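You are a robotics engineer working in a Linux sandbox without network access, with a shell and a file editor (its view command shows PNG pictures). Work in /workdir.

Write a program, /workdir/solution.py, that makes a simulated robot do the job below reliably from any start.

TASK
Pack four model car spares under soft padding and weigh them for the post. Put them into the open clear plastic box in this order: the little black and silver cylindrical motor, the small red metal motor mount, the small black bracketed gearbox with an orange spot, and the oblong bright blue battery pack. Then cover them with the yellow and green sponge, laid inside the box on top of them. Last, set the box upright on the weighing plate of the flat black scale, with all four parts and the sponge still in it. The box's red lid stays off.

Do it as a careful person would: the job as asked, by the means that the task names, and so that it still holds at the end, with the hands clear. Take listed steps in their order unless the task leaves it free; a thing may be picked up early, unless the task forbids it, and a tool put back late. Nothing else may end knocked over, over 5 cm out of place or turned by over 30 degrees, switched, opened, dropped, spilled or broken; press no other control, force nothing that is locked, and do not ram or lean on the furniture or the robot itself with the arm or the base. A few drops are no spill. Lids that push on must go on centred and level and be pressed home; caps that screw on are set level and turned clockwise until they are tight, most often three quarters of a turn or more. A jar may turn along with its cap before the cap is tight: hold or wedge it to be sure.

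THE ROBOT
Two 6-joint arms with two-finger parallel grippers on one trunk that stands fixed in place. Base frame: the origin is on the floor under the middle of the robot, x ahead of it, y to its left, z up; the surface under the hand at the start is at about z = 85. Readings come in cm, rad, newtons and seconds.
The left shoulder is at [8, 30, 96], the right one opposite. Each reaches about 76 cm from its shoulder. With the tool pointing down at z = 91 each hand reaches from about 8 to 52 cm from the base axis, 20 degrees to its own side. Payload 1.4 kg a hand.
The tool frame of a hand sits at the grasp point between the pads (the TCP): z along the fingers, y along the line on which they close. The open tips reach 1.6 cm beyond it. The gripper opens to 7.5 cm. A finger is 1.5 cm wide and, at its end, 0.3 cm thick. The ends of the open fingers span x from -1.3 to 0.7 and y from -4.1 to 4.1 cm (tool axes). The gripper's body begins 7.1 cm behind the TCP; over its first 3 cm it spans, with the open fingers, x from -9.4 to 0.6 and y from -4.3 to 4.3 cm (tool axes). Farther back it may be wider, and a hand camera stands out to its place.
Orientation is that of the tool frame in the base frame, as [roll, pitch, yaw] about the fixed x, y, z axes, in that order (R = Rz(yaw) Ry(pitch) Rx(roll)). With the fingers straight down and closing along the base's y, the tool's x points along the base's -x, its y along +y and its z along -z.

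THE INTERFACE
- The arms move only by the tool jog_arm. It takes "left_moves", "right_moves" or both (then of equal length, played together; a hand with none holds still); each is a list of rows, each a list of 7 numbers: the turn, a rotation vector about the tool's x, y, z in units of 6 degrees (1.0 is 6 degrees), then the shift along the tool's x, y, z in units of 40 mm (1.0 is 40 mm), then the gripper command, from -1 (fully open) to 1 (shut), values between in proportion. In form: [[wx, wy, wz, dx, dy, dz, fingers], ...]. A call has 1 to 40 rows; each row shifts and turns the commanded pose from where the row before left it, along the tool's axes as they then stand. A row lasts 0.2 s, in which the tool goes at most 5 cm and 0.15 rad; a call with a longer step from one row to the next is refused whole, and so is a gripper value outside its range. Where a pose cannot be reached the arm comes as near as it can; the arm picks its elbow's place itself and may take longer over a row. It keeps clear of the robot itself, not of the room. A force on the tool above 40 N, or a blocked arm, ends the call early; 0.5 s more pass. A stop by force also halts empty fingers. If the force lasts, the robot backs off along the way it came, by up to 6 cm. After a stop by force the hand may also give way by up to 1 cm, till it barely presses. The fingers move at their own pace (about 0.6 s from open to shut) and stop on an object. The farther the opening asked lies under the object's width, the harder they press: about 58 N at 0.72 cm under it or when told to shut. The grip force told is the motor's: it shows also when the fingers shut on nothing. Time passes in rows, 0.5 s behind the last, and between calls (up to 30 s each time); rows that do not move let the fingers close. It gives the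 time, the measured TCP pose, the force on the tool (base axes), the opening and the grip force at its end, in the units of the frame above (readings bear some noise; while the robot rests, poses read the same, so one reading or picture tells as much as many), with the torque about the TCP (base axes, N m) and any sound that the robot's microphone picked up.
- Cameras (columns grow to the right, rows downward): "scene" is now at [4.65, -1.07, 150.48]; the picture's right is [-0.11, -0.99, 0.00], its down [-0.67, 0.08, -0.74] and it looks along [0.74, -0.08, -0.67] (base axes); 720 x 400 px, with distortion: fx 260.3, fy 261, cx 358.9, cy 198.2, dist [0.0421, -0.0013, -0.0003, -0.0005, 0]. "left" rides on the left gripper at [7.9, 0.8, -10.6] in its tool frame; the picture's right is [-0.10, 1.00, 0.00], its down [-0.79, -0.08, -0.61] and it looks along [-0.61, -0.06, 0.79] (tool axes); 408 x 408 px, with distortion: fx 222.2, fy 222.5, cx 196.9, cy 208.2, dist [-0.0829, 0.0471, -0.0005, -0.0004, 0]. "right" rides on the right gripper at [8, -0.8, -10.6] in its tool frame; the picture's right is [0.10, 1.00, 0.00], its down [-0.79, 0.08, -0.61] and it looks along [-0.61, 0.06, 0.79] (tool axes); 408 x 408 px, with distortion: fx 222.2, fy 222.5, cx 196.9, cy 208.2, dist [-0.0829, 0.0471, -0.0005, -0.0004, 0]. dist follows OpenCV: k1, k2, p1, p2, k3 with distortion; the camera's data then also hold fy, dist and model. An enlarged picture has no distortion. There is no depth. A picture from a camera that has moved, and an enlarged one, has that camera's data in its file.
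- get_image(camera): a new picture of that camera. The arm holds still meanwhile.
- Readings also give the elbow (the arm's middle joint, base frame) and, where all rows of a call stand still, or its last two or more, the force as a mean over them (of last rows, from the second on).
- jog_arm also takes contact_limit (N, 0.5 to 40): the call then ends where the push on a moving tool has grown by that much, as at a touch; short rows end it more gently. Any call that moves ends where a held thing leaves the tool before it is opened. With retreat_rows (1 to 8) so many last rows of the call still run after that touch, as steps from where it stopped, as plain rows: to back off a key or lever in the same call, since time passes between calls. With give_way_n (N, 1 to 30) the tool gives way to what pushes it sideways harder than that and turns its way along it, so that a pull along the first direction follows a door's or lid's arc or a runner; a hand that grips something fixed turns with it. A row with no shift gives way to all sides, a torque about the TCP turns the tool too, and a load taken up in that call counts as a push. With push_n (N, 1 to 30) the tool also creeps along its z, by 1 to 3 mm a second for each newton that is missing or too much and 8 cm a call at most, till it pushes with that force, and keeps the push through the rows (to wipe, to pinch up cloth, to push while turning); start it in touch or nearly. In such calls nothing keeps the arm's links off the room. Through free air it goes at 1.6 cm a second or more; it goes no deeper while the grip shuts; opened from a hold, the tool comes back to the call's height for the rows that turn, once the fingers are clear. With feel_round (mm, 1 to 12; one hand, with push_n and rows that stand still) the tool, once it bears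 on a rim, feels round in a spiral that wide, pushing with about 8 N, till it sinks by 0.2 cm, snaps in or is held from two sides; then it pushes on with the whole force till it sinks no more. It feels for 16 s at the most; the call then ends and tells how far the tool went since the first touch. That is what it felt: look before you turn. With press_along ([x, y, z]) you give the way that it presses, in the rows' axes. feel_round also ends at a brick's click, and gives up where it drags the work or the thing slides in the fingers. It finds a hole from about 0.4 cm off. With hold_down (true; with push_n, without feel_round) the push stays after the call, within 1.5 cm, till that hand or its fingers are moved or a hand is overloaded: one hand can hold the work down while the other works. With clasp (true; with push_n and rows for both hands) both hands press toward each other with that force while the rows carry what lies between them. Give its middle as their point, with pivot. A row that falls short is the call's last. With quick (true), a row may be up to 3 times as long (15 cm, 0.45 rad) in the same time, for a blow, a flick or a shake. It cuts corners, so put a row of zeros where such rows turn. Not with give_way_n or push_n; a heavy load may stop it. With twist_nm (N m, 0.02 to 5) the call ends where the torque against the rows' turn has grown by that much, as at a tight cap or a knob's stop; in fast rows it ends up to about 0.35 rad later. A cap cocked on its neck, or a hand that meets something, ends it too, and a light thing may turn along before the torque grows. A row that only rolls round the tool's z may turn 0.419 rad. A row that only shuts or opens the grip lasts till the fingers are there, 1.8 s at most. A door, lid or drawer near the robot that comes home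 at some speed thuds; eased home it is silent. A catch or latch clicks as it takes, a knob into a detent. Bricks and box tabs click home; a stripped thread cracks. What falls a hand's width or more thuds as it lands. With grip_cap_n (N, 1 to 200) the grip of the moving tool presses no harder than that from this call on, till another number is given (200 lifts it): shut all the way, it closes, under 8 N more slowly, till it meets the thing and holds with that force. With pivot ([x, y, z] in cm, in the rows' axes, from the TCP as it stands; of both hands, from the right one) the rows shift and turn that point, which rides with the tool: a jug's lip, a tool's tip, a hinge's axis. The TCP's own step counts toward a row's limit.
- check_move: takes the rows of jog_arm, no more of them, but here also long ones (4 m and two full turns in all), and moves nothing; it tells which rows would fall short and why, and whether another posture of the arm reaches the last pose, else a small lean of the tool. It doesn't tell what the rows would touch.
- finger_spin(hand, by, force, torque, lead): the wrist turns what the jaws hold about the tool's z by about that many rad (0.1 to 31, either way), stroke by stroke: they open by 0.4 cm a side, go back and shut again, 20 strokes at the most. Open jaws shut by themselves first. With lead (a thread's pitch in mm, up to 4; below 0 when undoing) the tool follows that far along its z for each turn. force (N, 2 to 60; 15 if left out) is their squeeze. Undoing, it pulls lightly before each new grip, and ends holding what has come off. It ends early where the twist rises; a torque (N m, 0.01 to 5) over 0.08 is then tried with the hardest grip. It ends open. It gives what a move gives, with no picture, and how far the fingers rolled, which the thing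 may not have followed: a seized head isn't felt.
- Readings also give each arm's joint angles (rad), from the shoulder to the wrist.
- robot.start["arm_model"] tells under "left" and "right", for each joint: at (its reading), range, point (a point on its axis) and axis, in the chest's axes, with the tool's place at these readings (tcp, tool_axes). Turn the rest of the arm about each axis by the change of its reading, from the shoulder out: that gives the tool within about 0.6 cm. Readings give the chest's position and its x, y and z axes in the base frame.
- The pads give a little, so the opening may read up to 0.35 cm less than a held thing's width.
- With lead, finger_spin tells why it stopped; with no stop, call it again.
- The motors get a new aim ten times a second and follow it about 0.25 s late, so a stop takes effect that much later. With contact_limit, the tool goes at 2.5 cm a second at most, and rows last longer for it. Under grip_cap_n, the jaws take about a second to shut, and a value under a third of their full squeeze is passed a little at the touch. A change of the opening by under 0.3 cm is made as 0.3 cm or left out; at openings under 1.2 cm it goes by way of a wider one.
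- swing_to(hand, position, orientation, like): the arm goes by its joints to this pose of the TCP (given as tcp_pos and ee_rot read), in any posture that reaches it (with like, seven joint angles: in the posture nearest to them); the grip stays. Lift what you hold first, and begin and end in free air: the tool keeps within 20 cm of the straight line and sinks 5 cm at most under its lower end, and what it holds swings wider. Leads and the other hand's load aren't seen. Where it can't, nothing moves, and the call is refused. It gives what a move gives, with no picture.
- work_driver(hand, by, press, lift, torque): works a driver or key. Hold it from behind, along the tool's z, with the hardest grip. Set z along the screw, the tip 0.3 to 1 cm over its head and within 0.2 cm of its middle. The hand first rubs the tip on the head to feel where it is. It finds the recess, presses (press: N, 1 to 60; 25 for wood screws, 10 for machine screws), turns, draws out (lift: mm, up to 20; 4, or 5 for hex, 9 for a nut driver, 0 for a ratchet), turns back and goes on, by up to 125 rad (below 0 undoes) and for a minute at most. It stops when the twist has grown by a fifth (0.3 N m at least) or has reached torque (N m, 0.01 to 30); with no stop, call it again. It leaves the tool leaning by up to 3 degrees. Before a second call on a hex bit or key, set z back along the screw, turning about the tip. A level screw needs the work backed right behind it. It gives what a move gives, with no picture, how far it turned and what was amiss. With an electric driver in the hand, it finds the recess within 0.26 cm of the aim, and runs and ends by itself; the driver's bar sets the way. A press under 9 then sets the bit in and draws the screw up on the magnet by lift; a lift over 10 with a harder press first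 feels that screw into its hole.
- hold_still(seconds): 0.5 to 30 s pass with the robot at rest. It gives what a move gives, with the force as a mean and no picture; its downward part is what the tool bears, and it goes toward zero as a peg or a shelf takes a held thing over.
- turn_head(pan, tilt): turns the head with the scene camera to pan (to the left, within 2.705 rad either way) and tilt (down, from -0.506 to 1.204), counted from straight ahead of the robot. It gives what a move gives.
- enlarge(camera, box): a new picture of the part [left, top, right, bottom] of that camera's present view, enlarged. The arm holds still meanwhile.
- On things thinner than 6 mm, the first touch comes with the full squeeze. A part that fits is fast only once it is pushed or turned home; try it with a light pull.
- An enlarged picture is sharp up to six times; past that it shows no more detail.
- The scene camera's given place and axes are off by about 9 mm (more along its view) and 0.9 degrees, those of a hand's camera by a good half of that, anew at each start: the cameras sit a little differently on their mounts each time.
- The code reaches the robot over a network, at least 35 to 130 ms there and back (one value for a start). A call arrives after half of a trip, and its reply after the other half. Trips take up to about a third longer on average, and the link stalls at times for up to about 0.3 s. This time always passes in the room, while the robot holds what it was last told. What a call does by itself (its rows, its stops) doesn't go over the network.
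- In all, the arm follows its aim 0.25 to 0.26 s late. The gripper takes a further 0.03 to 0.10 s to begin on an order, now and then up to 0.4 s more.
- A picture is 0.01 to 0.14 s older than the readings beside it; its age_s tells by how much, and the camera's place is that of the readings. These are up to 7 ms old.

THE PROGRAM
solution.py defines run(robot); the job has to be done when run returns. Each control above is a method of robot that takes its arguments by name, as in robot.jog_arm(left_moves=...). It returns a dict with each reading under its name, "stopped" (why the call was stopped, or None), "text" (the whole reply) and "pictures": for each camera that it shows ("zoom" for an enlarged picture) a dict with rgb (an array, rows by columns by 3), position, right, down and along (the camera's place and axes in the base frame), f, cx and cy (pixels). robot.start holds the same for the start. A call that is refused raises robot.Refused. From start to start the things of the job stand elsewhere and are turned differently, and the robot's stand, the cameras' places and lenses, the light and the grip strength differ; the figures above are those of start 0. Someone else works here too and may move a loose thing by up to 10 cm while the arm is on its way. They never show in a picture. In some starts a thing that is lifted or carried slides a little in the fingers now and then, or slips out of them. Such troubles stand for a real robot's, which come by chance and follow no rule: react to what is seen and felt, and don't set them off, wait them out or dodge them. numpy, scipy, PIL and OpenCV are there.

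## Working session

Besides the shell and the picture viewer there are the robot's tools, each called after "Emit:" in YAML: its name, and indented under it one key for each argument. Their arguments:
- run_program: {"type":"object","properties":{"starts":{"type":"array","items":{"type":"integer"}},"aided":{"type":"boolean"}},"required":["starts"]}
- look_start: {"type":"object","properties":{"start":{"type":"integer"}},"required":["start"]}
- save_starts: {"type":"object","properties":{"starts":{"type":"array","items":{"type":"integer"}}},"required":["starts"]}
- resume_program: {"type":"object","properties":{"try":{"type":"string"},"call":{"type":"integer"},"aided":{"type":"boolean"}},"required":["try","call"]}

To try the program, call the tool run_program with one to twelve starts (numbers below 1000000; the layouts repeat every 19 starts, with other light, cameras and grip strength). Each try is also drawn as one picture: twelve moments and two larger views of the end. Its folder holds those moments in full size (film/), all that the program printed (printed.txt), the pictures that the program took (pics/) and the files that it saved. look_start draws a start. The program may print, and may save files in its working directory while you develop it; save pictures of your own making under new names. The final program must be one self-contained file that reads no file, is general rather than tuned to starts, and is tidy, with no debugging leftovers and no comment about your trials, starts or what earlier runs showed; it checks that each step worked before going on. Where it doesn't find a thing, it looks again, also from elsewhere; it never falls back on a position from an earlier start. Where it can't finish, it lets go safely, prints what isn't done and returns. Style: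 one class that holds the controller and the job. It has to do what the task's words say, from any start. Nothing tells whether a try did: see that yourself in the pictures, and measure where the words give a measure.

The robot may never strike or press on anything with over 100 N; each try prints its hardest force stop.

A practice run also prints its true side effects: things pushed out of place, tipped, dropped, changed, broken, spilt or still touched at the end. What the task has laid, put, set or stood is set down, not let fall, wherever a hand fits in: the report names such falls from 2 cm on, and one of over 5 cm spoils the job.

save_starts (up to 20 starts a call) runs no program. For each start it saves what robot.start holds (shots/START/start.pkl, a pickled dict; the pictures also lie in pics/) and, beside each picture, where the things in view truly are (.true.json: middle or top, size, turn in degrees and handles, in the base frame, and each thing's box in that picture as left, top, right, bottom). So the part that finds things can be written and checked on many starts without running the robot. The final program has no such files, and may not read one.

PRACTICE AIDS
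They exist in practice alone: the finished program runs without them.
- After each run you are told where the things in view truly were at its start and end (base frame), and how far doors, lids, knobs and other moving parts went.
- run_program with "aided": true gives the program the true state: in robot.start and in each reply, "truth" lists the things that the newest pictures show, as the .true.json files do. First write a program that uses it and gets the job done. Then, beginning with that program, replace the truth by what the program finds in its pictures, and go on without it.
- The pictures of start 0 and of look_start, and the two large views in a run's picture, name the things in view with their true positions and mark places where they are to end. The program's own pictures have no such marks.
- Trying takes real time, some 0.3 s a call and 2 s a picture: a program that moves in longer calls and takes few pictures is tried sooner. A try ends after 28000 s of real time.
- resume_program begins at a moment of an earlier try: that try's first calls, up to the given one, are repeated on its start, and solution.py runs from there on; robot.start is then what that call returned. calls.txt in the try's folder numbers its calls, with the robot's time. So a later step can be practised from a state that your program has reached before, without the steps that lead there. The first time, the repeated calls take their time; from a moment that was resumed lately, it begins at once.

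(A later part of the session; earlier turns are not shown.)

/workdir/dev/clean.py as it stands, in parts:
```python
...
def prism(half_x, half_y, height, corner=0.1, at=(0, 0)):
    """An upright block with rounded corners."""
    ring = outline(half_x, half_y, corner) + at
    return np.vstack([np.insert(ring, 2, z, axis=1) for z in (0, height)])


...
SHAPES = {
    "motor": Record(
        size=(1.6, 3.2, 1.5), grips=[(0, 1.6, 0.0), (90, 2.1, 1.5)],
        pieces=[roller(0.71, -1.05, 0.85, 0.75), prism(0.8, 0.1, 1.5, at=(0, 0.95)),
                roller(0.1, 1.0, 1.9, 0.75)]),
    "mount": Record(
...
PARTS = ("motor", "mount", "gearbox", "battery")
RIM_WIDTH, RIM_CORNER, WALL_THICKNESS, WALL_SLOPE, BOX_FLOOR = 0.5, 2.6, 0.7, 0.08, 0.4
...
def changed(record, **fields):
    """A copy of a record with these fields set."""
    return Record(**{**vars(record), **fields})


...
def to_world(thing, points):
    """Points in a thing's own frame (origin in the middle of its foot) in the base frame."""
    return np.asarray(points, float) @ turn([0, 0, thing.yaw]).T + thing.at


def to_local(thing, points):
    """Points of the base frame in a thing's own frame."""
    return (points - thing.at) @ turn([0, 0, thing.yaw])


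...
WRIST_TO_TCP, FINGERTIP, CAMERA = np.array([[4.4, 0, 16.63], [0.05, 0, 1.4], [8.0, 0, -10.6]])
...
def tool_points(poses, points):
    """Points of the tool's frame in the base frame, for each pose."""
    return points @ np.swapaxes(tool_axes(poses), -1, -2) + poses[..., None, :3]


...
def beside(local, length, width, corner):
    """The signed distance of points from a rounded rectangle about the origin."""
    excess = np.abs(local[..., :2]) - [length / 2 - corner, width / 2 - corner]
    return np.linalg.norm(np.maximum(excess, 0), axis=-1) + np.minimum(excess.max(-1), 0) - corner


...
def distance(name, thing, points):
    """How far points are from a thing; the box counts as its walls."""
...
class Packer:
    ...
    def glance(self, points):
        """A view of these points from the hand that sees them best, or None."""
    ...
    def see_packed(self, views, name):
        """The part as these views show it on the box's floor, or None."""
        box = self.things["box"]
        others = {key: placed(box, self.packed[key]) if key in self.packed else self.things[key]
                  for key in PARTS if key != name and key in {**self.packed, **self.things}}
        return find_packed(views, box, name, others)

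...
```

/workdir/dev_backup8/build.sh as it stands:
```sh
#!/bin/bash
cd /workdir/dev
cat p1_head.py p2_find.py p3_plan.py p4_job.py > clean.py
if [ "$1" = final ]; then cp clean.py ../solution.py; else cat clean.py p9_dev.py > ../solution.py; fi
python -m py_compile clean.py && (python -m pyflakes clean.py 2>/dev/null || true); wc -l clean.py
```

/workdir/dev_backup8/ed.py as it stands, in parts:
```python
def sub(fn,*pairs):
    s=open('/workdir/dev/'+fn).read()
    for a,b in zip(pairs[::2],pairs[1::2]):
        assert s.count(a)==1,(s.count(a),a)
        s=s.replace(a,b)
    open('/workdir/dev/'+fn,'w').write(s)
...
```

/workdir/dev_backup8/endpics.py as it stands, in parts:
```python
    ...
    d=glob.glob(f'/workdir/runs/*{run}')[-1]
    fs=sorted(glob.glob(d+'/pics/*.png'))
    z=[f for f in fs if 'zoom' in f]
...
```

View /tmp/a.png

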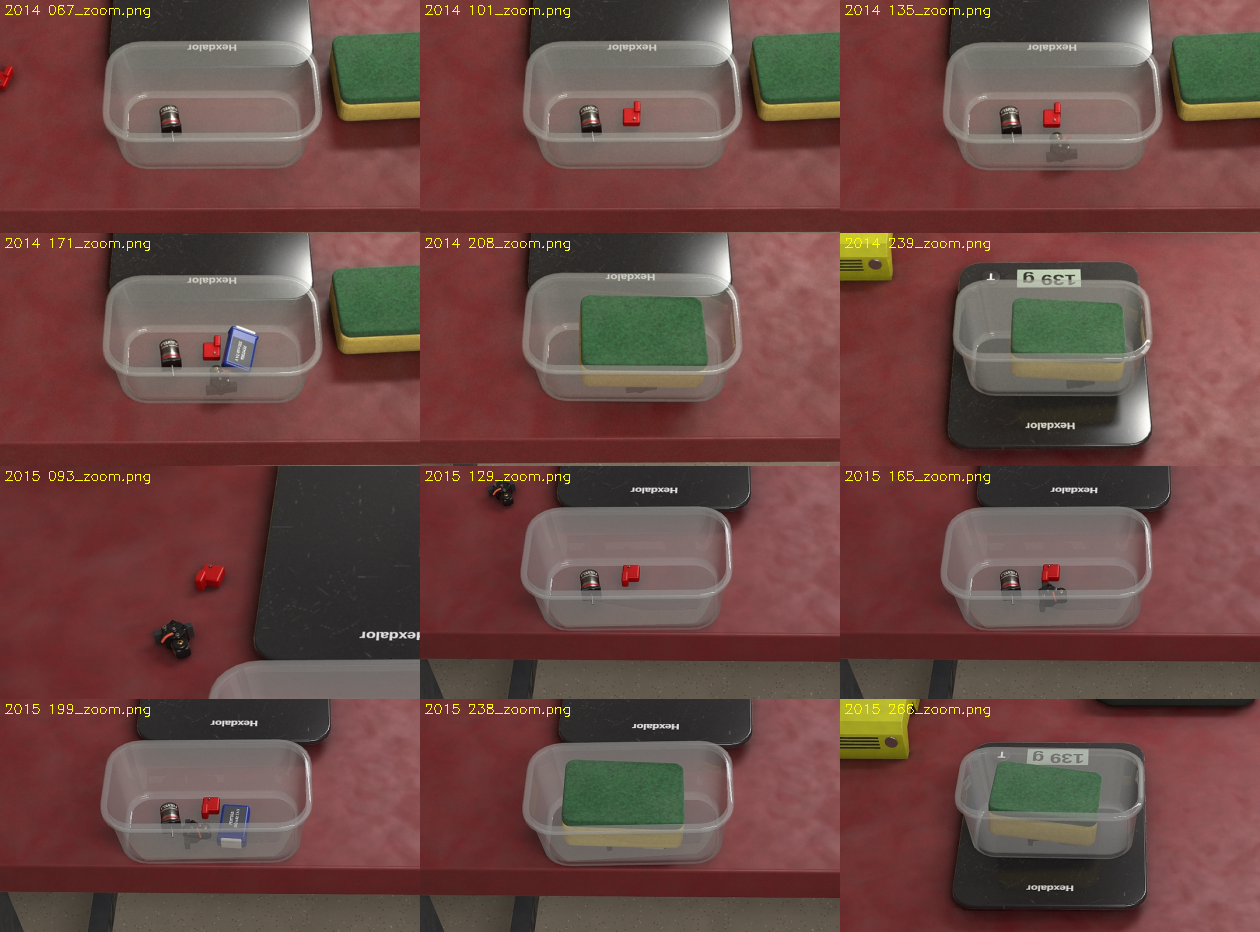

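Emit:
run_program:
  starts: [2024,2025,2026,2027,2028,2029,2030,2031,2032,2043,2047,2066]
  aided: false

```text
start 2024: the program ran to its end; ended at 463 s after 250 calls; force stops 0; side effects: none; picture: runs/038_start2024/film.png
truly, at the start (base frame, cm): brushless motor middle [39.8, 10.4, 85.8], turned 44.0 degrees; food box middle [51.7, -6.3, 88.0], turned -48.0 degrees; motor mount middle [59.8, 17.5, 85.5], turned 120.0 degrees; small bracketed gearbox middle [50.7, 7.8, 85.6], turned -45.0 degrees; small battery pack middle [51.6, 23.2, 85.5], turned 117.0 degrees; sponge middle [74.7, -18.0, 86.6]; scale pan top [66.6, 3.0, 86.8], turned 135.0 degrees; pickup body shell middle [69.6, 35.0, 88.8], turned -45.0 degrees; scale tare button middle [70.1, 14.2, 86.9], slid to -0.0 (shut 0.0, open 0.2); scale middle [67.9, 4.2, 85.9], turned 135.0 degrees
truly, at the end (base frame, cm): brushless motor middle [64.3, 0.8, 88.0], turned 132.0 degrees; food box middle [66.6, 2.6, 89.8], turned 42.0 degrees; motor mount middle [65.2, 3.5, 87.7], turned 148.0 degrees; small battery pack middle [67.7, 4.6, 87.7], turned 151.0 degrees; sponge middle [66.9, 2.9, 90.1]; scale pan top [66.6, 3.0, 86.8], turned 135.0 degrees
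truly, parts that move: scale tare button slides from 0 (shut) to 2 (open) mm: -0 at the start, -0 to -0 on the way, -0 at the end; throttle stick turns from 0 (shut) to 25 (open) degrees: 0 at the start, 0 to 0 on the way, 0 at the end; radio power switch slides from 0 (shut) to 10 (open) mm: 0 at the start, 0 to 0 on the way, 0 at the end; steering stick turns from 0 (shut) to 25 (open) degrees: -0 at the start, -0 to -0 on the way, -0 at the end; front right wheel turns from 0 (shut) to 360 (open) degrees: -0 at the start, -0 to -0 on the way, -0 at the end

start 2025: the program ran to its end; ended at 363 s after 214 calls; force stops 0; side effects: none; picture: runs/038_start2025/film.png
truly, at the start (base frame, cm): brushless motor middle [41.3, 14.1, 85.8], turned 180.0 degrees; food box middle [45.0, -5.0, 88.0], turned -90.0 degrees; motor mount middle [49.0, 17.7, 85.5], turned 33.0 degrees; small bracketed gearbox middle [68.0, 17.2, 85.6], turned 1.0 degrees; small battery pack middle [47.1, 12.4, 85.5], turned -22.0 degrees; sponge middle [51.3, -29.2, 86.6]; scale pan top [59.2, -5.0, 86.8], turned 90.0 degrees; scale middle [61.0, -5.0, 85.9], turned 90.0 degrees; scale tare button middle [69.6, 0.5, 86.9], slid to -0.0 (shut 0.0, open 0.2); front right wheel middle [73.1, -58.0, 96.6], turned to -0.0 degrees (shut 0.0, open 360.0); light kit lead middle [74.3, -58.5, 85.9], turned -90.0 degrees
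truly, at the end (base frame, cm): brushless motor middle [59.4, -1.4, 88.0], turned -81.0 degrees; food box middle [59.0, -4.8, 89.8], turned -89.0 degrees; motor mount middle [60.8, -4.5, 87.7], turned 82.0 degrees; small bracketed gearbox middle [58.3, -4.3, 87.8], turned 2.0 degrees; small battery pack middle [59.5, -6.9, 87.7], turned -2.0 degrees; sponge middle [59.0, -4.0, 90.2]; scale pan top [59.2, -5.0, 86.8], turned 90.0 degrees
truly, parts that move: scale tare button slides from 0 (shut) to 2 (open) mm: -0 at the start, -0 to -0 on the way, -0 at the end; front right wheel turns from 0 (shut) to 360 (open) degrees: -0 at the start, -0 to -0 on the way, -0 at the end; throttle stick turns from 0 (shut) to 25 (open) degrees: 0 at the start, 0 to 0 on the way, 0 at the end; radio power switch slides from 0 (shut) to 10 (open) mm: 0 at the start, 0 to 0 on the way, 0 at the end; steering stick turns from 0 (shut) to 25 (open) degrees: -0 at the start, -0 to -0 on the way, -0 at the end; battery strap turns from 0 (shut) to 180 (open) degrees: 180 at the start, 180 to 180 on the way, 180 at the end; front left wheel turns from 0 (shut) to 360 (open) degrees: -0 at the start, -0 to -0 on the way, -0 at the end; rear right wheel turns from 0 (shut) to 360 (open) degrees: -0 at the start, -0 to -0 on the way, -0 at the end

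start 2026: the program ran to its end; ended at 353 s after 208 calls; force stops 0; side effects: none; picture: runs/038_start2026/film.png
truly, at the start (base frame, cm): brushless motor middle [48.3, 22.8, 85.8], turned -52.0 degrees; food box middle [45.0, -5.0, 88.0], turned -90.0 degrees; motor mount middle [42.4, 15.9, 85.5], turned -90.0 degrees; small bracketed gearbox middle [56.0, 21.8, 85.6], turned -77.0 degrees; small battery pack middle [42.8, 22.3, 85.5], turned -126.0 degrees; sponge middle [50.9, -28.2, 86.6]; scale pan top [59.2, -5.0, 86.8], turned 90.0 degrees; scale middle [61.0, -5.0, 85.9], turned 90.0 degrees; scale tare button middle [69.6, 0.5, 86.9], slid to -0.0 (shut 0.0, open 0.2); front right wheel middle [73.1, -58.0, 96.6], turned to -0.0 degrees (shut 0.0, open 360.0); light kit lead middle [74.3, -58.5, 85.9], turned -90.0 degrees
truly, at the end (base frame, cm): brushless motor middle [60.5, -1.5, 88.0], turned -82.0 degrees; food box middle [59.8, -5.0, 89.8], turned -90.0 degrees; motor mount middle [61.6, -4.3, 87.7], turned -103.0 degrees; small bracketed gearbox middle [59.0, -4.0, 87.8], turned -98.0 degrees; small battery pack middle [60.0, -6.7, 87.7], turned 166.0 degrees; sponge middle [60.0, -4.2, 90.1]; scale pan top [59.2, -5.0, 86.8], turned 90.0 degrees
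truly, parts that move: scale tare button slides from 0 (shut) to 2 (open) mm: -0 at the start, -0 to -0 on the way, -0 at the end; front right wheel turns from 0 (shut) to 360 (open) degrees: -0 at the start, -0 to -0 on the way, -0 at the end; front left wheel turns from 0 (shut) to 360 (open) degrees: -0 at the start, -0 to -0 on the way, -0 at the end; battery strap turns from 0 (shut) to 180 (open) degrees: 180 at the start, 180 to 180 on the way, 180 at the end; steering tie rod turns from 0 (shut) to 30 (open) degrees: -0 at the start, -0 to -0 on the way, -0 at the end; left steering knuckle turns from 0 (shut) to 28 (open) degrees: 0 at the start, 0 to 0 on the way, 0 at the end; radio power switch slides from 0 (shut) to 10 (open) mm: 0 at the start, 0 to 0 on the way, 0 at the end; throttle stick turns from 0 (shut) to 25 (open) degrees: 0 at the start, 0 to 0 on the way, 0 at the end

start 2027: the program ran to its end; ended at 360 s after 207 calls; force stops 0; side effects: none; picture: runs/038_start2027/film.png
truly, at the start (base frame, cm): brushless motor middle [44.8, 23.9, 85.8], turned -103.0 degrees; food box middle [42.7, -10.8, 88.0], turned -93.0 degrees; motor mount middle [58.1, 19.7, 85.5], turned 138.0 degrees; small bracketed gearbox middle [65.7, 20.3, 85.6], turned 31.0 degrees; small battery pack middle [49.3, 14.3, 85.5], turned -32.0 degrees; sponge middle [46.6, -26.8, 86.6]; scale pan top [59.2, -5.0, 86.8], turned 90.0 degrees; scale middle [61.0, -5.0, 85.9], turned 90.0 degrees; scale tare button middle [69.6, 0.5, 86.9], slid to -0.0 (shut 0.0, open 0.2); front right wheel middle [73.1, -58.0, 96.6], turned to -0.0 degrees (shut 0.0, open 360.0); light kit lead middle [74.3, -58.5, 85.9], turned -90.0 degrees
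truly, at the end (base frame, cm): brushless motor middle [59.8, -1.8, 88.0], turned -99.0 degrees; food box middle [59.5, -4.7, 89.8], turned -91.0 degrees; motor mount middle [61.9, -5.1, 87.7], turned 89.0 degrees; small bracketed gearbox middle [59.4, -4.4, 87.8], turned -1.0 degrees; small battery pack middle [59.1, -7.3, 87.7], turned -4.0 degrees; sponge middle [59.8, -4.8, 90.2]; scale pan top [59.2, -5.0, 86.8], turned 90.0 degrees
truly, parts that move: scale tare button slides from 0 (shut) to 2 (open) mm: -0 at the start, -0 to -0 on the way, -0 at the end; front right wheel turns from 0 (shut) to 360 (open) degrees: -0 at the start, -0 to -0 on the way, -0 at the end; throttle stick turns from 0 (shut) to 25 (open) degrees: 0 at the start, 0 to 0 on the way, 0 at the end; radio power switch slides from 0 (shut) to 10 (open) mm: 0 at the start, 0 to 0 on the way, 0 at the end; battery strap turns from 0 (shut) to 180 (open) degrees: 180 at the start, 180 to 180 on the way, 180 at the end; front left wheel turns from 0 (shut) to 360 (open) degrees: -0 at the start, -0 to -0 on the way, -0 at the end; steering stick turns from 0 (shut) to 25 (open) degrees: -0 at the start, -0 to -0 on the way, -0 at the end

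start 2028: the program ran to its end; ended at 576 s after 281 calls; force stops 0; side effects: none; picture: runs/038_start2028/film.png
truly, at the start (base frame, cm): brushless motor middle [43.3, 12.7, 85.8], turned 22.0 degrees; food box middle [54.7, -9.1, 88.0], turned -53.0 degrees; motor mount middle [53.9, 22.7, 85.5], turned -35.0 degrees; small bracketed gearbox middle [47.1, 8.3, 85.6], turned 28.0 degrees; small battery pack middle [47.7, 16.3, 85.5], turned -166.0 degrees; sponge middle [76.7, -24.9, 86.6]; scale pan top [66.6, 3.0, 86.8], turned 135.0 degrees; pickup body shell middle [69.6, 35.0, 88.8], turned -45.0 degrees; scale middle [67.9, 4.2, 85.9], turned 135.0 degrees
truly, at the end (base frame, cm): brushless motor middle [63.8, 3.9, 88.0], turned 66.0 degrees; food box middle [66.5, 2.7, 89.8], turned -28.0 degrees; motor mount middle [65.8, 4.7, 87.7], turned -119.0 degrees; small bracketed gearbox middle [64.7, 1.3, 87.8], turned -21.0 degrees; small battery pack middle [67.2, 1.6, 87.7], turned 129.0 degrees; sponge middle [66.4, 3.1, 90.1]; scale pan top [66.6, 3.0, 86.8], turned 135.0 degrees
truly, parts that move: scale tare button slides from 0 (shut) to 2 (open) mm: -0 at the start, -0 to -0 on the way, -0 at the end; throttle stick turns from 0 (shut) to 25 (open) degrees: 0 at the start, 0 to 0 on the way, 0 at the end; radio power switch slides from 0 (shut) to 10 (open) mm: 0 at the start, 0 to 0 on the way, 0 at the end; steering stick turns from 0 (shut) to 25 (open) degrees: -0 at the start, -0 to -0 on the way, -0 at the end; front right wheel turns from 0 (shut) to 360 (open) degrees: -0 at the start, -0 to -0 on the way, -0 at the end; steering tie rod turns from 0 (shut) to 30 (open) degrees: -0 at the start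, -0 to -0 on the way, -0 at the end; left steering knuckle turns from 0 (shut) to 28 (open) degrees: 0 at the start, 0 to 0 on the way, 0 at the end; front left wheel turns from 0 (shut) to 360 (open) degrees: -0 at the start, -0 to -0 on the way, -0 at the end

start 2029: the program ran to its end; ended at 370 s after 216 calls; force stops 0; side effects: none; picture: runs/038_start2029/film.png
truly, at the start (base frame, cm): brushless motor middle [45.4, 19.0, 85.8], turned -7.0 degrees; food box middle [45.0, -5.0, 88.0], turned -90.0 degrees; motor mount middle [52.9, 7.5, 85.5], turned -45.0 degrees; small bracketed gearbox middle [47.1, 11.4, 85.6], turned 54.0 degrees; small battery pack middle [61.3, 20.5, 85.5], turned -165.0 degrees; sponge middle [56.4, -29.2, 86.6]; scale pan top [59.2, -5.0, 86.8], turned 90.0 degrees; scale middle [61.0, -5.0, 85.9], turned 90.0 degrees; scale tare button middle [69.6, 0.5, 86.9], slid to -0.0 (shut 0.0, open 0.2); front right wheel middle [73.1, -58.0, 96.6], turned to -0.0 degrees (shut 0.0, open 360.0)
truly, at the end (base frame, cm): brushless motor middle [59.2, -0.7, 88.0], turned 99.0 degrees; food box middle [58.7, -4.2, 89.8], turned -90.0 degrees; motor mount middle [60.6, -3.1, 87.7], turned -15.0 degrees; small bracketed gearbox middle [57.3, -3.2, 87.8], turned 88.0 degrees; small battery pack middle [58.8, -5.9, 87.7], turned 166.0 degrees; sponge middle [58.7, -3.5, 90.2]; scale pan top [59.2, -5.0, 86.8], turned 90.0 degrees
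truly, parts that move: scale tare button slides from 0 (shut) to 2 (open) mm: -0 at the start, -0 to -0 on the way, -0 at the end; front right wheel turns from 0 (shut) to 360 (open) degrees: -0 at the start, -0 to -0 on the way, -0 at the end; throttle stick turns from 0 (shut) to 25 (open) degrees: 0 at the start, 0 to 0 on the way, 0 at the end; radio power switch slides from 0 (shut) to 10 (open) mm: 0 at the start, 0 to 0 on the way, 0 at the end; front left wheel turns from 0 (shut) to 360 (open) degrees: -0 at the start, -0 to -0 on the way, -0 at the end; battery strap turns from 0 (shut) to 180 (open) degrees: 180 at the start, 180 to 180 on the way, 180 at the end; steering tie rod turns from 0 (shut) to 30 (open) degrees: -0 at the start, -0 to -0 on the way, -0 at the end; left steering knuckle turns from 0 (shut) to 28 (open) degrees: 0 at the start, 0 to 0 on the way, 0 at the end

start 2030: the program ran to its end; ended at 340 s after 198 calls; force stops 0; side effects: none; picture: runs/038_start2030/film.png
truly, at the start (base frame, cm): brushless motor middle [48.8, 12.0, 85.8], turned -67.0 degrees; food box middle [42.5, -10.7, 88.0], turned -81.0 degrees; motor mount middle [53.5, 1.1, 85.5], turned -20.0 degrees; small bracketed gearbox middle [55.3, 9.0, 85.6], turned 105.0 degrees; small battery pack middle [40.0, 10.4, 85.5], turned -92.0 degrees; sponge middle [57.9, -34.0, 86.6]; scale pan top [59.2, -10.0, 86.8], turned 90.0 degrees; scale middle [61.0, -10.0, 85.9], turned 90.0 degrees; scale tare button middle [69.6, -4.5, 86.9], slid to -0.0 (shut 0.0, open 0.2)
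truly, at the end (base frame, cm): brushless motor middle [59.5, -6.6, 88.0], turned -100.0 degrees; food box middle [59.2, -9.7, 89.8], turned -90.0 degrees; motor mount middle [61.3, -9.3, 87.7], turned -90.0 degrees; small bracketed gearbox middle [58.1, -9.7, 87.8], turned 87.0 degrees; sponge middle [59.0, -9.9, 90.1]; scale pan top [59.2, -10.0, 86.8], turned 90.0 degrees
truly, parts that move: scale tare button slides from 0 (shut) to 2 (open) mm: -0 at the start, -0 to -0 on the way, -0 at the end; throttle stick turns from 0 (shut) to 25 (open) degrees: 0 at the start, 0 to 0 on the way, 0 at the end; radio power switch slides from 0 (shut) to 10 (open) mm: 0 at the start, 0 to 0 on the way, 0 at the end; front right wheel turns from 0 (shut) to 360 (open) degrees: -0 at the start, -0 to -0 on the way, -0 at the end; battery strap turns from 0 (shut) to 180 (open) degrees: 180 at the start, 180 to 180 on the way, 180 at the end; front left wheel turns from 0 (shut) to 360 (open) degrees: -0 at the start, -0 to -0 on the way, -0 at the end; steering stick turns from 0 (shut) to 25 (open) degrees: -0 at the start, -0 to -0 on the way, -0 at the end

start 2031: the program ran to its end; ended at 368 s after 215 calls; force stops 0; side effects: none; picture: runs/038_start2031/film.png
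truly, at the start (base frame, cm): brushless motor middle [46.4, 8.4, 85.8], turned -74.0 degrees; food box middle [43.5, -6.7, 88.0], turned 90.0 degrees; motor mount middle [53.2, 6.7, 85.5], turned 178.0 degrees; small bracketed gearbox middle [63.1, 12.4, 85.6], turned 101.0 degrees; small battery pack middle [41.9, 16.9, 85.5], turned -99.0 degrees; sponge middle [52.3, -27.2, 86.6]; scale pan top [59.2, -5.0, 86.8], turned 90.0 degrees; scale middle [61.0, -5.0, 85.9], turned 90.0 degrees; scale tare button middle [69.6, 0.5, 86.9], slid to -0.0 (shut 0.0, open 0.2); front right wheel middle [73.1, -58.0, 96.6], turned to -0.0 degrees (shut 0.0, open 360.0); light kit lead middle [74.3, -58.5, 85.9], turned -90.0 degrees
truly, at the end (base frame, cm): brushless motor middle [59.5, -1.5, 88.0], turned -83.0 degrees; food box middle [58.9, -4.7, 89.8], turned 91.0 degrees; motor mount middle [61.0, -4.1, 87.7], turned -114.0 degrees; small bracketed gearbox middle [58.5, -3.6, 87.8], turned 98.0 degrees; small battery pack middle [59.8, -6.9, 87.7], turned -13.0 degrees; sponge middle [59.1, -4.6, 90.1]; scale pan top [59.2, -5.0, 86.8], turned 90.0 degrees
truly, parts that move: scale tare button slides from 0 (shut) to 2 (open) mm: -0 at the start, -0 to -0 on the way, -0 at the end; front right wheel turns from 0 (shut) to 360 (open) degrees: -0 at the start, -0 to -0 on the way, -0 at the end; front left wheel turns from 0 (shut) to 360 (open) degrees: -0 at the start, -0 to -0 on the way, -0 at the end; battery strap turns from 0 (shut) to 180 (open) degrees: 180 at the start, 180 to 180 on the way, 180 at the end; steering tie rod turns from 0 (shut) to 30 (open) degrees: -0 at the start, -0 to -0 on the way, -0 at the end; left steering knuckle turns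 from 0 (shut) to 28 (open) degrees: 0 at the start, 0 to 0 on the way, 0 at the end; radio power switch slides from 0 (shut) to 10 (open) mm: 0 at the start, 0 to 0 on the way, 0 at the end; throttle stick turns from 0 (shut) to 25 (open) degrees: 0 at the start, 0 to 0 on the way, 0 at the end

start 2032: the program ran to its end; ended at 187 s after 81 calls; force stops 0; side effects: none; picture: runs/038_start2032/film.png
truly, at the start (base frame, cm): brushless motor middle [44.9, 7.2, 85.8], turned -99.0 degrees; food box middle [45.0, -5.0, 88.0], turned -90.0 degrees; motor mount middle [39.9, 13.1, 85.5], turned -113.0 degrees; small bracketed gearbox middle [55.6, 19.1, 85.6], turned -6.0 degrees; small battery pack middle [64.0, 18.4, 85.5], turned -2.0 degrees; sponge middle [60.9, -21.1, 86.6]; scale pan top [59.2, -5.0, 86.8], turned 90.0 degrees; scale middle [61.0, -5.0, 85.9], turned 90.0 degrees; scale tare button middle [69.6, 0.5, 86.9], slid to -0.0 (shut 0.0, open 0.2); front right wheel middle [73.1, -58.0, 96.6], turned to -0.0 degrees (shut 0.0, open 360.0); light kit lead middle [74.3, -58.5, 85.9], turned -90.0 degrees
truly, at the end (base frame, cm): brushless motor middle [43.6, -8.1, 86.2], turned 175.0 degrees; food box middle [45.2, -8.8, 88.0], turned -90.0 degrees; motor mount middle [39.9, 13.1, 85.5], turned -113.0 degrees; small bracketed gearbox middle [55.6, 19.1, 85.6], turned -6.0 degrees; small battery pack middle [64.0, 18.4, 85.5], turned -2.0 degrees; sponge middle [60.9, -21.1, 86.6]; scale pan top [59.2, -5.0, 86.8], turned 90.0 degrees
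truly, parts that move: scale tare button slides from 0 (shut) to 2 (open) mm: -0 at the start, -0 to -0 on the way, -0 at the end; front right wheel turns from 0 (shut) to 360 (open) degrees: -0 at the start, -0 to -0 on the way, -0 at the end; battery strap turns from 0 (shut) to 180 (open) degrees: 180 at the start, 180 to 180 on the way, 180 at the end; radio power switch slides from 0 (shut) to 10 (open) mm: 0 at the start, 0 to 0 on the way, 0 at the end; front left wheel turns from 0 (shut) to 360 (open) degrees: -0 at the start, -0 to -0 on the way, -0 at the end; steering tie rod turns from 0 (shut) to 30 (open) degrees: -0 at the start, -0 to -0 on the way, -0 at the end; left steering knuckle turns from 0 (shut) to 28 (open) degrees: 0 at the start, 0 to 0 on the way, 0 at the end; throttle stick turns from 0 (shut) to 25 (open) degrees: 0 at the start, 0 to 0 on the way, 0 at the end
Not done: motor, mount, gearbox, battery, sponge, box (the motor is not to be seen).

start 2043: the program ran to its end; ended at 436 s after 232 calls; force stops 0; side effects: none; picture: runs/038_start2043/film.png
truly, at the start (base frame, cm): brushless motor middle [39.8, 10.4, 85.8], turned 44.0 degrees; food box middle [51.7, -6.3, 88.0], turned -48.0 degrees; small bracketed gearbox middle [50.7, 7.8, 85.6], turned -45.0 degrees; small battery pack middle [51.6, 23.2, 85.5], turned 117.0 degrees; sponge middle [74.7, -18.0, 86.6]; scale pan top [66.6, 3.0, 86.8], turned 135.0 degrees; pickup body shell middle [69.6, 35.0, 88.8], turned -45.0 degrees; scale middle [67.9, 4.2, 85.9], turned 135.0 degrees
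truly, at the end (base frame, cm): brushless motor middle [65.6, 5.4, 88.0], turned 26.0 degrees; food box middle [67.1, 3.1, 89.8], turned -48.0 degrees; motor mount middle [67.4, 4.0, 87.7], turned 25.0 degrees; small bracketed gearbox middle [65.3, 2.1, 87.8], turned -60.0 degrees; small battery pack middle [68.5, 0.9, 87.7], turned 133.0 degrees; sponge middle [67.4, 2.5, 90.1]; scale pan top [66.6, 3.0, 86.8], turned 135.0 degrees
truly, parts that move: scale tare button slides from 0 (shut) to 2 (open) mm: -0 at the start, -0 to -0 on the way, -0 at the end; throttle stick turns from 0 (shut) to 25 (open) degrees: 0 at the start, 0 to 0 on the way, 0 at the end; radio power switch slides from 0 (shut) to 10 (open) mm: 0 at the start, 0 to 0 on the way, 0 at the end; steering stick turns from 0 (shut) to 25 (open) degrees: -0 at the start, -0 to -0 on the way, -0 at the end; front right wheel turns from 0 (shut) to 360 (open) degrees: -0 at the start, -0 to -0 on the way, -0 at the end

start 2047: the program ran to its end; ended at 563 s after 278 calls; force stops 0; side effects: none; picture: runs/038_start2047/film.png
truly, at the start (base frame, cm): brushless motor middle [43.3, 12.7, 85.8], turned 22.0 degrees; food box middle [54.7, -9.1, 88.0], turned -53.0 degrees; motor mount middle [53.9, 22.7, 85.5], turned -35.0 degrees; small bracketed gearbox middle [47.1, 8.3, 85.6], turned 28.0 degrees; small battery pack middle [47.7, 16.3, 85.5], turned -166.0 degrees; sponge middle [76.7, -24.9, 86.6]; scale pan top [66.6, 3.0, 86.8], turned 135.0 degrees; pickup body shell middle [69.6, 35.0, 88.8], turned -45.0 degrees; scale tare button middle [70.1, 14.2, 86.9], slid to -0.0 (shut 0.0, open 0.2); scale middle [67.9, 4.2, 85.9], turned 135.0 degrees
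truly, at the end (base frame, cm): brushless motor middle [64.8, 5.6, 88.0], turned 59.0 degrees; food box middle [67.2, 2.8, 89.8], turned -38.0 degrees; motor mount middle [67.9, 4.5, 87.7], turned -111.0 degrees; small bracketed gearbox middle [65.1, 2.3, 87.8], turned 161.0 degrees; small battery pack middle [68.3, 1.9, 87.7], turned 152.0 degrees; sponge middle [66.9, 2.9, 90.1]; scale pan top [66.6, 3.0, 86.8], turned 135.0 degrees
truly, parts that move: scale tare button slides from 0 (shut) to 2 (open) mm: -0 at the start, -0 to -0 on the way, -0 at the end; throttle stick turns from 0 (shut) to 25 (open) degrees: 0 at the start, 0 to 0 on the way, 0 at the end; radio power switch slides from 0 (shut) to 10 (open) mm: 0 at the start, 0 to 0 on the way, 0 at the end; front right wheel turns from 0 (shut) to 360 (open) degrees: -0 at the start, -0 to -0 on the way, -0 at the end; steering tie rod turns from 0 (shut) to 30 (open) degrees: -0 at the start, -0 to -0 on the way, -0 at the end; left steering knuckle turns from 0 (shut) to 28 (open) degrees: 0 at the start, 0 to 0 on the way, 0 at the end; front left wheel turns from 0 (shut) to 360 (open) degrees: -0 at the start, -0 to -0 on the way, -0 at the end; battery strap turns from 0 (shut) to 180 (open) degrees: 180 at the start, 180 to 180 on the way, 180 at the end

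start 2066: the program ran to its end; ended at 791 s after 390 calls; force stops 0; side effects: none; picture: runs/038_start2066/film.png
truly, at the start (base frame, cm): brushless motor middle [43.3, 12.7, 85.8], turned 22.0 degrees; food box middle [54.7, -9.1, 88.0], turned -53.0 degrees; motor mount middle [53.9, 22.7, 85.5], turned -35.0 degrees; small bracketed gearbox middle [47.1, 8.3, 85.6], turned 28.0 degrees; small battery pack middle [47.7, 16.3, 85.5], turned -166.0 degrees; sponge middle [76.7, -24.9, 86.6]; scale pan top [66.6, 3.0, 86.8], turned 135.0 degrees; pickup body shell middle [69.6, 35.0, 88.8], turned -45.0 degrees; scale tare button middle [70.1, 14.2, 86.9], slid to -0.0 (shut 0.0, open 0.2); scale middle [67.9, 4.2, 85.9], turned 135.0 degrees
truly, at the end (base frame, cm): brushless motor middle [64.2, -0.2, 88.0], turned 143.0 degrees; food box middle [67.1, 2.7, 89.8], turned 45.0 degrees; motor mount middle [65.2, 4.2, 87.7], turned -33.0 degrees; sponge middle [67.2, 2.5, 90.2]; scale pan top [66.6, 3.0, 86.8], turned 135.0 degrees
truly, parts that move: scale tare button slides from 0 (shut) to 2 (open) mm: -0 at the start, -0 to -0 on the way, -0 at the end; throttle stick turns from 0 (shut) to 25 (open) degrees: 0 at the start, 0 to 0 on the way, 0 at the end; radio power switch slides from 0 (shut) to 10 (open) mm: 0 at the start, 0 to 0 on the way, 0 at the end; steering stick turns from 0 (shut) to 25 (open) degrees: -0 at the start, -0 to -0 on the way, -0 at the end; battery box lid turns from 0 (shut) to 105 (open) degrees: -0 at the start, -0 to -0 on the way, -0 at the end; front right wheel turns from 0 (shut) to 360 (open) degrees: -0 at the start, -0 to -0 on the way, -0 at the end
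```

```bash
cd /workdir/runs/038_start2032; ls pics | grep png | tr '\n' ' '; echo; sed -n 36,90p calls.txt | cut -c1-110 | awk '{printf "%s; ", $0} END{print ""}' | cut -c1-2500; cd /workdir; grep -n "    def survey" -A 37 solution.py; python3 - <<'E'
import glob,os,cv2,numpy as np
d='/workdir/runs/038_start2032'
fs=[f for f in sorted(glob.glob(d+'/pics/*.png')) if int(os.path.basename(f)[:3])>36]
ims=[]
for f in fs[:16]:
    im=cv2.imread(f); s=min(320/im.shape[1],240/im.shape[0]); im=cv2.resize(im,None,fx=s,fy=s,interpolation=cv2.INTER_AREA)
    c=np.zeros((240,320,3),np.uint8); c[:im.shape[0],:im.shape[1]]=im[:240,:320]
    cv2.putText(c,os.path.basename(f),(4,14),0,0.45,(0,255,255),1); ims.append(c)
while len(ims)%4: ims.append(np.zeros_like(ims[0]))
cv2.imwrite('/tmp/a.png',np.vstack([np.hstack(ims[i:i+4]) for i in range(0,len(ims),4)]))
E
```

```text
000_left.png 000_right.png 000_scene.png 007_scene.png 008_zoom.png 009_zoom.png 010_zoom.png 011_zoom.png 012_zoom.png 013_zoom.png 017_left.png 020_left.png 024_right.png 027_right.png 029_zoom.png 031_zoom.png 032_zoom.png 033_zoom.png 034_zoom.png 038_left.png 054_zoom.png 055_zoom.png 056_zoom.png 060_left.png 066_right.png 071_left.png 076_right.png 081_left.png 086_right.png 090_left.png 095_left.png 100_right.png 
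36 57.7 s jog_arm; 37 60.2 s jog_arm; 38 61.5 s jog_arm; 39 62.5 s jog_arm; 40 63.9 s jog_arm; 41 66.3 s jog_arm; 42 67.6 s jog_arm; 43 74.4 s jog_arm; 44 74.4 s enlarge; 45 74.9 s enlarge; 46 75.1 s enlarge; 47 81.6 s jog_arm; 48 82.4 s jog_arm; 49 82.5 s get_image; 50 89.1 s jog_arm; 51 89.8 s jog_arm; 52 94.3 s jog_arm; 53 94.4 s get_image; 54 99.3 s jog_arm; 55 105.8 s jog_arm; 56 106.5 s jog_arm; 57 106.6 s get_image; 58 113.5 s jog_arm; 59 114.4 s jog_arm; 60 119.1 s jog_arm; 61 119.2 s get_image; 62 124.3 s jog_arm; 63 129.4 s jog_arm; 64 130.2 s jog_arm; 65 130.2 s get_image; 66 135.4 s jog_arm; 67 136.2 s jog_arm; 68 141.7 s jog_arm; 69 141.7 s get_image; 70 147.4 s jog_arm; 71 154.1 s jog_arm; 72 154.1 s get_image; 73 161.0 s jog_arm; 74 167.3 s jog_arm; 75 168.1 s jog_arm; 76 168.2 s get_image; 77 175.1 s jog_arm; 78 175.8 s jog_arm; 79 181.1 s jog_arm; 80 181.2 s get_image; 81 186.6 s jog_arm; 
1264:    def survey(self, known=()):
1265-        """Finds what lies on the table in the head's view, besides the known things."""
1266-        self.things = self.recognise([self.zoom(WORK_MIDDLE, 100)], known, lambda spot: self.zoom(spot.at, 25))
1267-
1268-    def glance(self, points):
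1269-        """A view of these points from the hand that sees them best, or None."""
1270-        best = min((viewpoint(hand, points, self.things) for hand in self.hands), key=lambda option: option.cost)
1271-        if best.cost > WORST_COST:
1272-            return None
1273-        self.travel(best.hand, best.pose)
1274-        view = self.look(best.hand)
1275-        self.park(best.hand)
1276-        return view
1277-
1278-    def search(self, name):
1279-        """Looks again with the head, then with the hands' cameras, first where the box hides the table.
1280-
1281-        At last it looks into the box; a part that is found there is given in the box's frame."""
1282-        self.survey(self.things)
1283-        places, box = np.array(SEARCH_PLACES, float), self.things.get("box")
1284-        if box:
1285-            over_rim = to_world(box, [[along, 0, 11] for along in (-5, 5)])
1286-            places = np.vstack([cast(self.head.eye, over_rim - self.head.eye, TABLE), places])
1287-        for place in places:
1288-            view = name not in self.things and self.glance(place + prism(3, 3, 0, 2))
1289-            if view:
1290-                view.seen *= paint(view, [place + prism(14, 14, 0, 14)])
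1291-                self.things = self.recognise([view], self.things, lambda spot: view)
1292-        if name in self.things:
1293-            return None
1294-        view = box and name in PARTS and self.glance(to_world(box, prism(6, 2, 0)))
1295-        part = view and self.see_packed([view], name)
1296-        if not part or part.score < 0.5:
1297-            raise RuntimeError(f"the {name} is not to be seen")
1298-        return changed(part, box=box)
1299-
1300-    def name_parts(self, spots, wanted, things, close_view):
1301-        """Tells by close views which of the small things is which of the wanted parts."""
```

View /tmp/a.png

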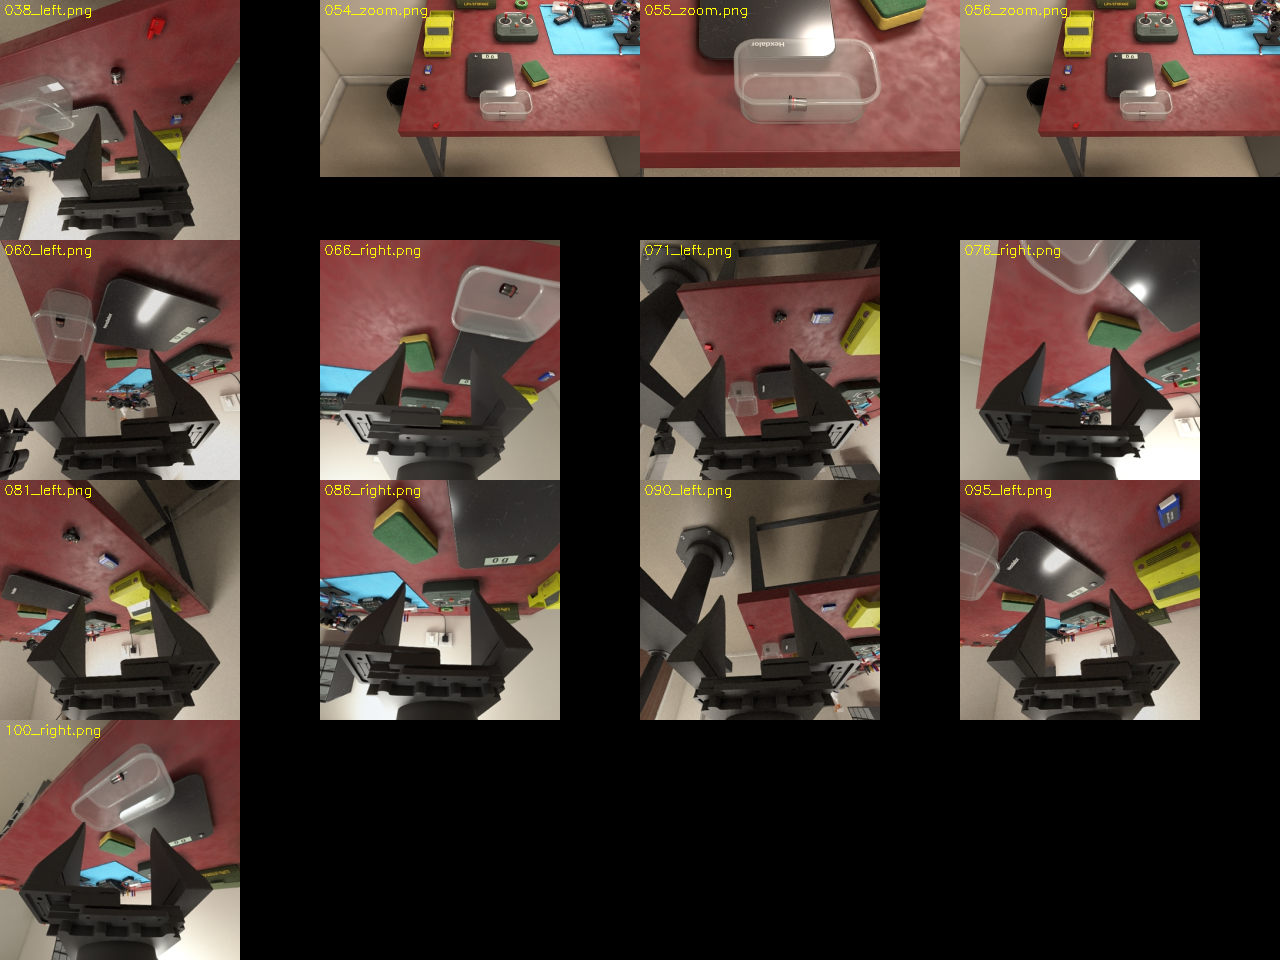

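```bash
cd /workdir/runs/038_start2032; ls film; sed -n 24,44p calls.txt | tr '\n' ';'; cd /workdir; grep -n "^def sight_angles" -A 46 solution.py; python3 - <<'E'
import glob,os,cv2,numpy as np
d='/workdir/runs/038_start2032'
fs=sorted(glob.glob(d+'/film/*'))[:6]
ims=[]
for f in fs:
    im=cv2.imread(f); h,w=im.shape[:2]; im=im[int(h*.2):int(h*.7),int(w*.25):int(w*.75)]; im=cv2.resize(im,(420,233))
    cv2.putText(im,os.path.basename(f),(4,14),0,0.45,(0,255,255),1); ims.append(im)
cv2.imwrite('/tmp/a.png',np.vstack([np.hstack(ims[:3]),np.hstack(ims[3:])]))
E
```

```text
00_0s.png
01_10s.png
02_29s.png
03_41s.png
04_56s.png
05_68s.png
06_89s.png
07_106s.png
08_124s.png
09_147s.png
10_175s.png
11_187s.png
24 40.1 s jog_arm;25 40.6 s enlarge;26 41.6 s enlarge;27 41.7 s enlarge;28 41.9 s enlarge;29 42.1 s enlarge;30 50.5 s jog_arm;31 51.4 s jog_arm;32 51.5 s get_image;33 54.6 s jog_arm;34 55.8 s jog_arm;35 56.9 s jog_arm;36 57.7 s jog_arm;37 60.2 s jog_arm;38 61.5 s jog_arm;39 62.5 s jog_arm;40 63.9 s jog_arm;41 66.3 s jog_arm;42 67.6 s jog_arm;43 74.4 s jog_arm;44 74.4 s enlarge;970:def sight_angles(points):
971-    """How far ahead of the tool's axis and how far aside the hand's camera sees points of the tool's frame."""
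972-    x, y, z = np.moveaxis(points - CAMERA, -1, 0)
973-    return np.arctan2(-x, z), np.abs(np.arctan2(y, np.hypot(x, z)))
974-
975-
976-def hidden(hand, poses, points, things):
977-    """For each pose, the share of these points that the hand's camera would miss or see only through the box."""
978-    ahead, aside = sight_angles((points - poses[:, None, :3]) @ tool_axes(poses))
979-    missed = (ahead < rad(2)) | (ahead > rad(55)) | (aside > rad(33))
980-    if hand.load:
981-        load_ahead, load_aside = sight_angles(hand.load.corners)
982-        missed |= (ahead > load_ahead.min() - rad(4)) & (aside < load_aside.max() + rad(2))
983-    middle = points.mean(0)
984-    if "box" in things and beside(to_local(things["box"], middle), *SHAPES["box"].size[:2], RIM_CORNER) > -1:
985-        rays = middle + np.linspace(0.1, 0.7, 25)[:, None] * (tool_points(poses, CAMERA[None]) - middle)
986-        missed |= distance("box", things["box"], rays).min(1, keepdims=True) < 0.8
987-    return missed.mean(1)
988-
989-
990-def viewpoint(hand, points, things, near=None):
991-    """The best pose for looking at these points and at the table round them; the near one, if that will do."""
992-    middle = points.mean(0)
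993-    heading, tilt, ahead, aside = combinations(rad(np.arange(-100, 101, 10)), rad([0, 10, 20, 30, 35]),
994-                                               rad([5, 15, 25, 35]), (0, -4, 4, -8, 8))
995-    poses = np.c_[np.tile([*middle[:2], TRAVEL_Z + 1], (len(tilt), 1)), heading + bearing(hand, middle), tilt, 0 * tilt]
996-    camera = tool_points(poses, CAMERA[None])[:, 0] - middle
997-    offsets = np.c_[camera[:, 2] * np.tan(tilt + ahead), aside, 0 * tilt]
998-    poses[:, :2] -= (camera + Rotation.from_rotvec(np.outer(poses[:, 3], UP)).apply(offsets))[:, :2]
999-    costs = 3 * (tilt + ahead - rad(35)) ** 2 + np.abs(ahead - rad(20)) + np.abs(aside) / 20
1000-    if near is not None:
1001-        costs = np.r_[costs + 1.2 + np.abs(wrap(poses[:, 3] - near[3])), 12 * max(near[4] - rad(35), 0)]
1002-        poses = np.vstack([poses, near])
1003-    costs += 5 * hidden(hand, poses, points, things) + 100 * (joint_room(hand, poses) < 0.015)
1004-    if hand.load:
1005-        costs += overhang(things, poses[:, None, :3], SLIP_MARGIN - 3) / 10
1006-    return Record(cost=costs.min(), pose=poses[costs.argmin()], hand=hand)
1007-# ------------------------------------------------------------------------------------ the packer
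1008-
1009-CHART_LOW, CHART_HIGH = np.array([28.0, -58.0]), np.array([92.0, 50.0])
1010-WORK_MIDDLE = np.array([55.0, -2.0, TABLE])
1011-CHART_TILES = [[x, y, TABLE] for x, y in ((46, 20), (68, 22), (46, -24), (68, -26), (56, -2))]
1012-SEARCH_PLACES = [[x, y, TABLE] for x, y in ((50, 16), (52, -22), (64, 20), (66, -18), (44, 34), (60, 0))]
1013-LOOK_RISE, PRESS_DEPTH, TRIES = 7.8, 2.0, 10
1014-READING_DOUBT = np.array([0.08] * 3 + [1.0] * 3)
1015-POSTURE_DOUBTS = np.array([[0.006] * 3 + [0.5, 0.5, 0.2], [0.025] * 3 + [0.7, 0.7, 0.3]])
1016-STILL_SCORE = {"box": 0.33, "sponge": 0.5, **dict.fromkeys(PARTS, 0.33)}
```

View /tmp/a.png

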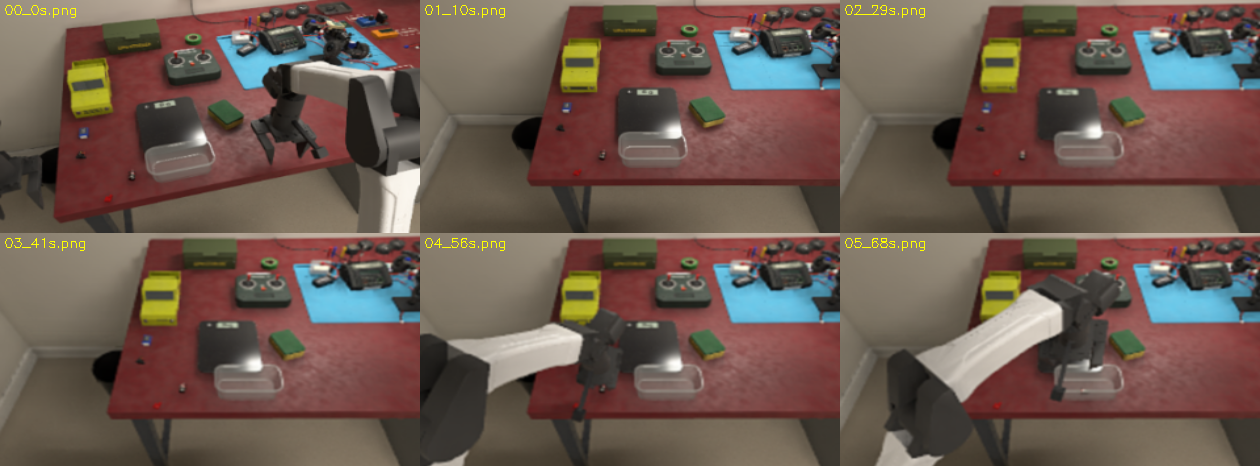

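```bash
cd /workdir/dev; python3 - <<'E'
from ed import *
sub('p3_plan.py',
'''    middle = points.mean(0)
    if "box" in things and beside(to_local(things["box"], middle), *SHAPES["box"].size[:2], RIM_CORNER) > -1:
        rays = middle + np.linspace(0.1, 0.7, 25)[:, None] * (tool_points(poses, CAMERA[None]) - middle)
        missed |= distance("box", things["box"], rays).min(1, keepdims=True) < 0.8
    return missed.mean(1)
''','''    middle, eyes, box = points.mean(0), tool_points(poses, CAMERA[None]), things.get("box")
    length, width, height = SHAPES["box"].size
    if box and beside(to_local(box, middle), length, width, RIM_CORNER) > -1:
        rays = middle + np.linspace(0.1, 0.7, 25)[:, None] * (eyes - middle)
        missed |= distance("box", box, rays).min(1, keepdims=True) < 0.8
    elif box and middle[2] < box.at[2] + height / 3:
        at_rim = points + (eyes - points) * height / (eyes - points)[..., 2:]
        missed |= beside(to_local(box, at_rim), length, width, RIM_CORNER) > -RIM_WIDTH
    return missed.mean(1)
''')
sub('p4_job.py',
'''        view = box and name in PARTS and self.glance(to_world(box, prism(6, 2, 0)))
        part = view and self.see_packed([view], name)
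        if not part or part.score < 0.5:
            raise RuntimeError(f"the {name} is not to be seen")
        return changed(part, box=box)
''','''        for patch in FLOOR_PATCHES if box and name in PARTS else ():
            view = self.glance(to_world(box, patch))
            part = view and self.see_packed([view], name)
            if part and part.score > 0.5:
                return changed(part, box=box)
        raise RuntimeError(f"the {name} is not to be seen")
''',
'''LOOK_RISE, PRESS_DEPTH, TRIES =''','''FLOOR_PATCHES = [prism(6.5, 3, 0, 2.5), *(prism(3, 1.5, 0, 1.5, at) for at in product((-3.5, 3.5), (-1.8, 1.8)))]
LOOK_RISE, PRESS_DEPTH, TRIES =''')
s=open('p3_plan.py').read()
if not s.endswith('\n\n\n'): open('p3_plan.py','w').write(s.rstrip('\n')+'\n\n\n')
E
for f in p1_head.py p2_find.py p3_plan.py p4_job.py; do tail -c 30 $f | od -c | tail -3 | head -2; head -c 20 $f | od -c | head -1; done; ./build.sh; grep -n -B3 '^# -----' clean.py | cut -c1-70; awk 'length>120' clean.py
```

```text
0000000   e   .   a   r   g   m   a   x   (   )   ]  \n                
0000020   r   e   t   u   r   n       b   e   s   t  \n  \n  \n
0000000   "   "   "   P   a   c   k       f   o   u   r       m   o   d
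0000000       0   ,       :   2   ]   ,       p   e   r   _   c   m   =
0000020   v   i   e   w   .   p   e   r   _   c   m   )  \n  \n
0000000   #       -   -   -   -   -   -   -   -   -   -   -   -   -   -
0000000   c   o   s   t   s   .   a   r   g   m   i   n   (   )   ]   ,
0000020       h   a   n   d   =   h   a   n   d   )  \n  \n  \n
0000000   #       -   -   -   -   -   -   -   -   -   -   -   -   -   -
0000000   b   o   t   )   :  \n                   P   a   c   k   e   r
0000020   (   r   o   b   o   t   )   .   r   u   n   (   )  \n
0000000   #       -   -   -   -   -   -   -   -   -   -   -   -   -   -
1603 clean.py
23-rad = np.radians
24-
25-
26:# -----------------------------------------------------------------
--
120-    return np.array([[np.c_[x, side * y, z] for x, y in edges] for
121-
122-
123:# ----------------------------------------------------------------
--
196-    return (red > 0.25) & (red < 1.25) & (np.abs(yellow - 0.04) < 
197-
198-
199:# ----------------------------------------------------------------
--
303-    return best
304-
305-
306:# ----------------------------------------------------------------
--
548-                            for free in (~other, top, ~top))
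549-    return Record(gaps=gaps - 0.3, margins=within - beyond, origin
550-
551:# ----------------------------------------------------------------
--
647-    return np.concatenate([positions, poses[..., 3:] + [new.yaw - 
648-
649-
650:# ----------------------------------------------------------------
--
1010-    return Record(cost=costs.min(), pose=poses[costs.argmin()], h
1011-
1012-
1013:# ---------------------------------------------------------------
```

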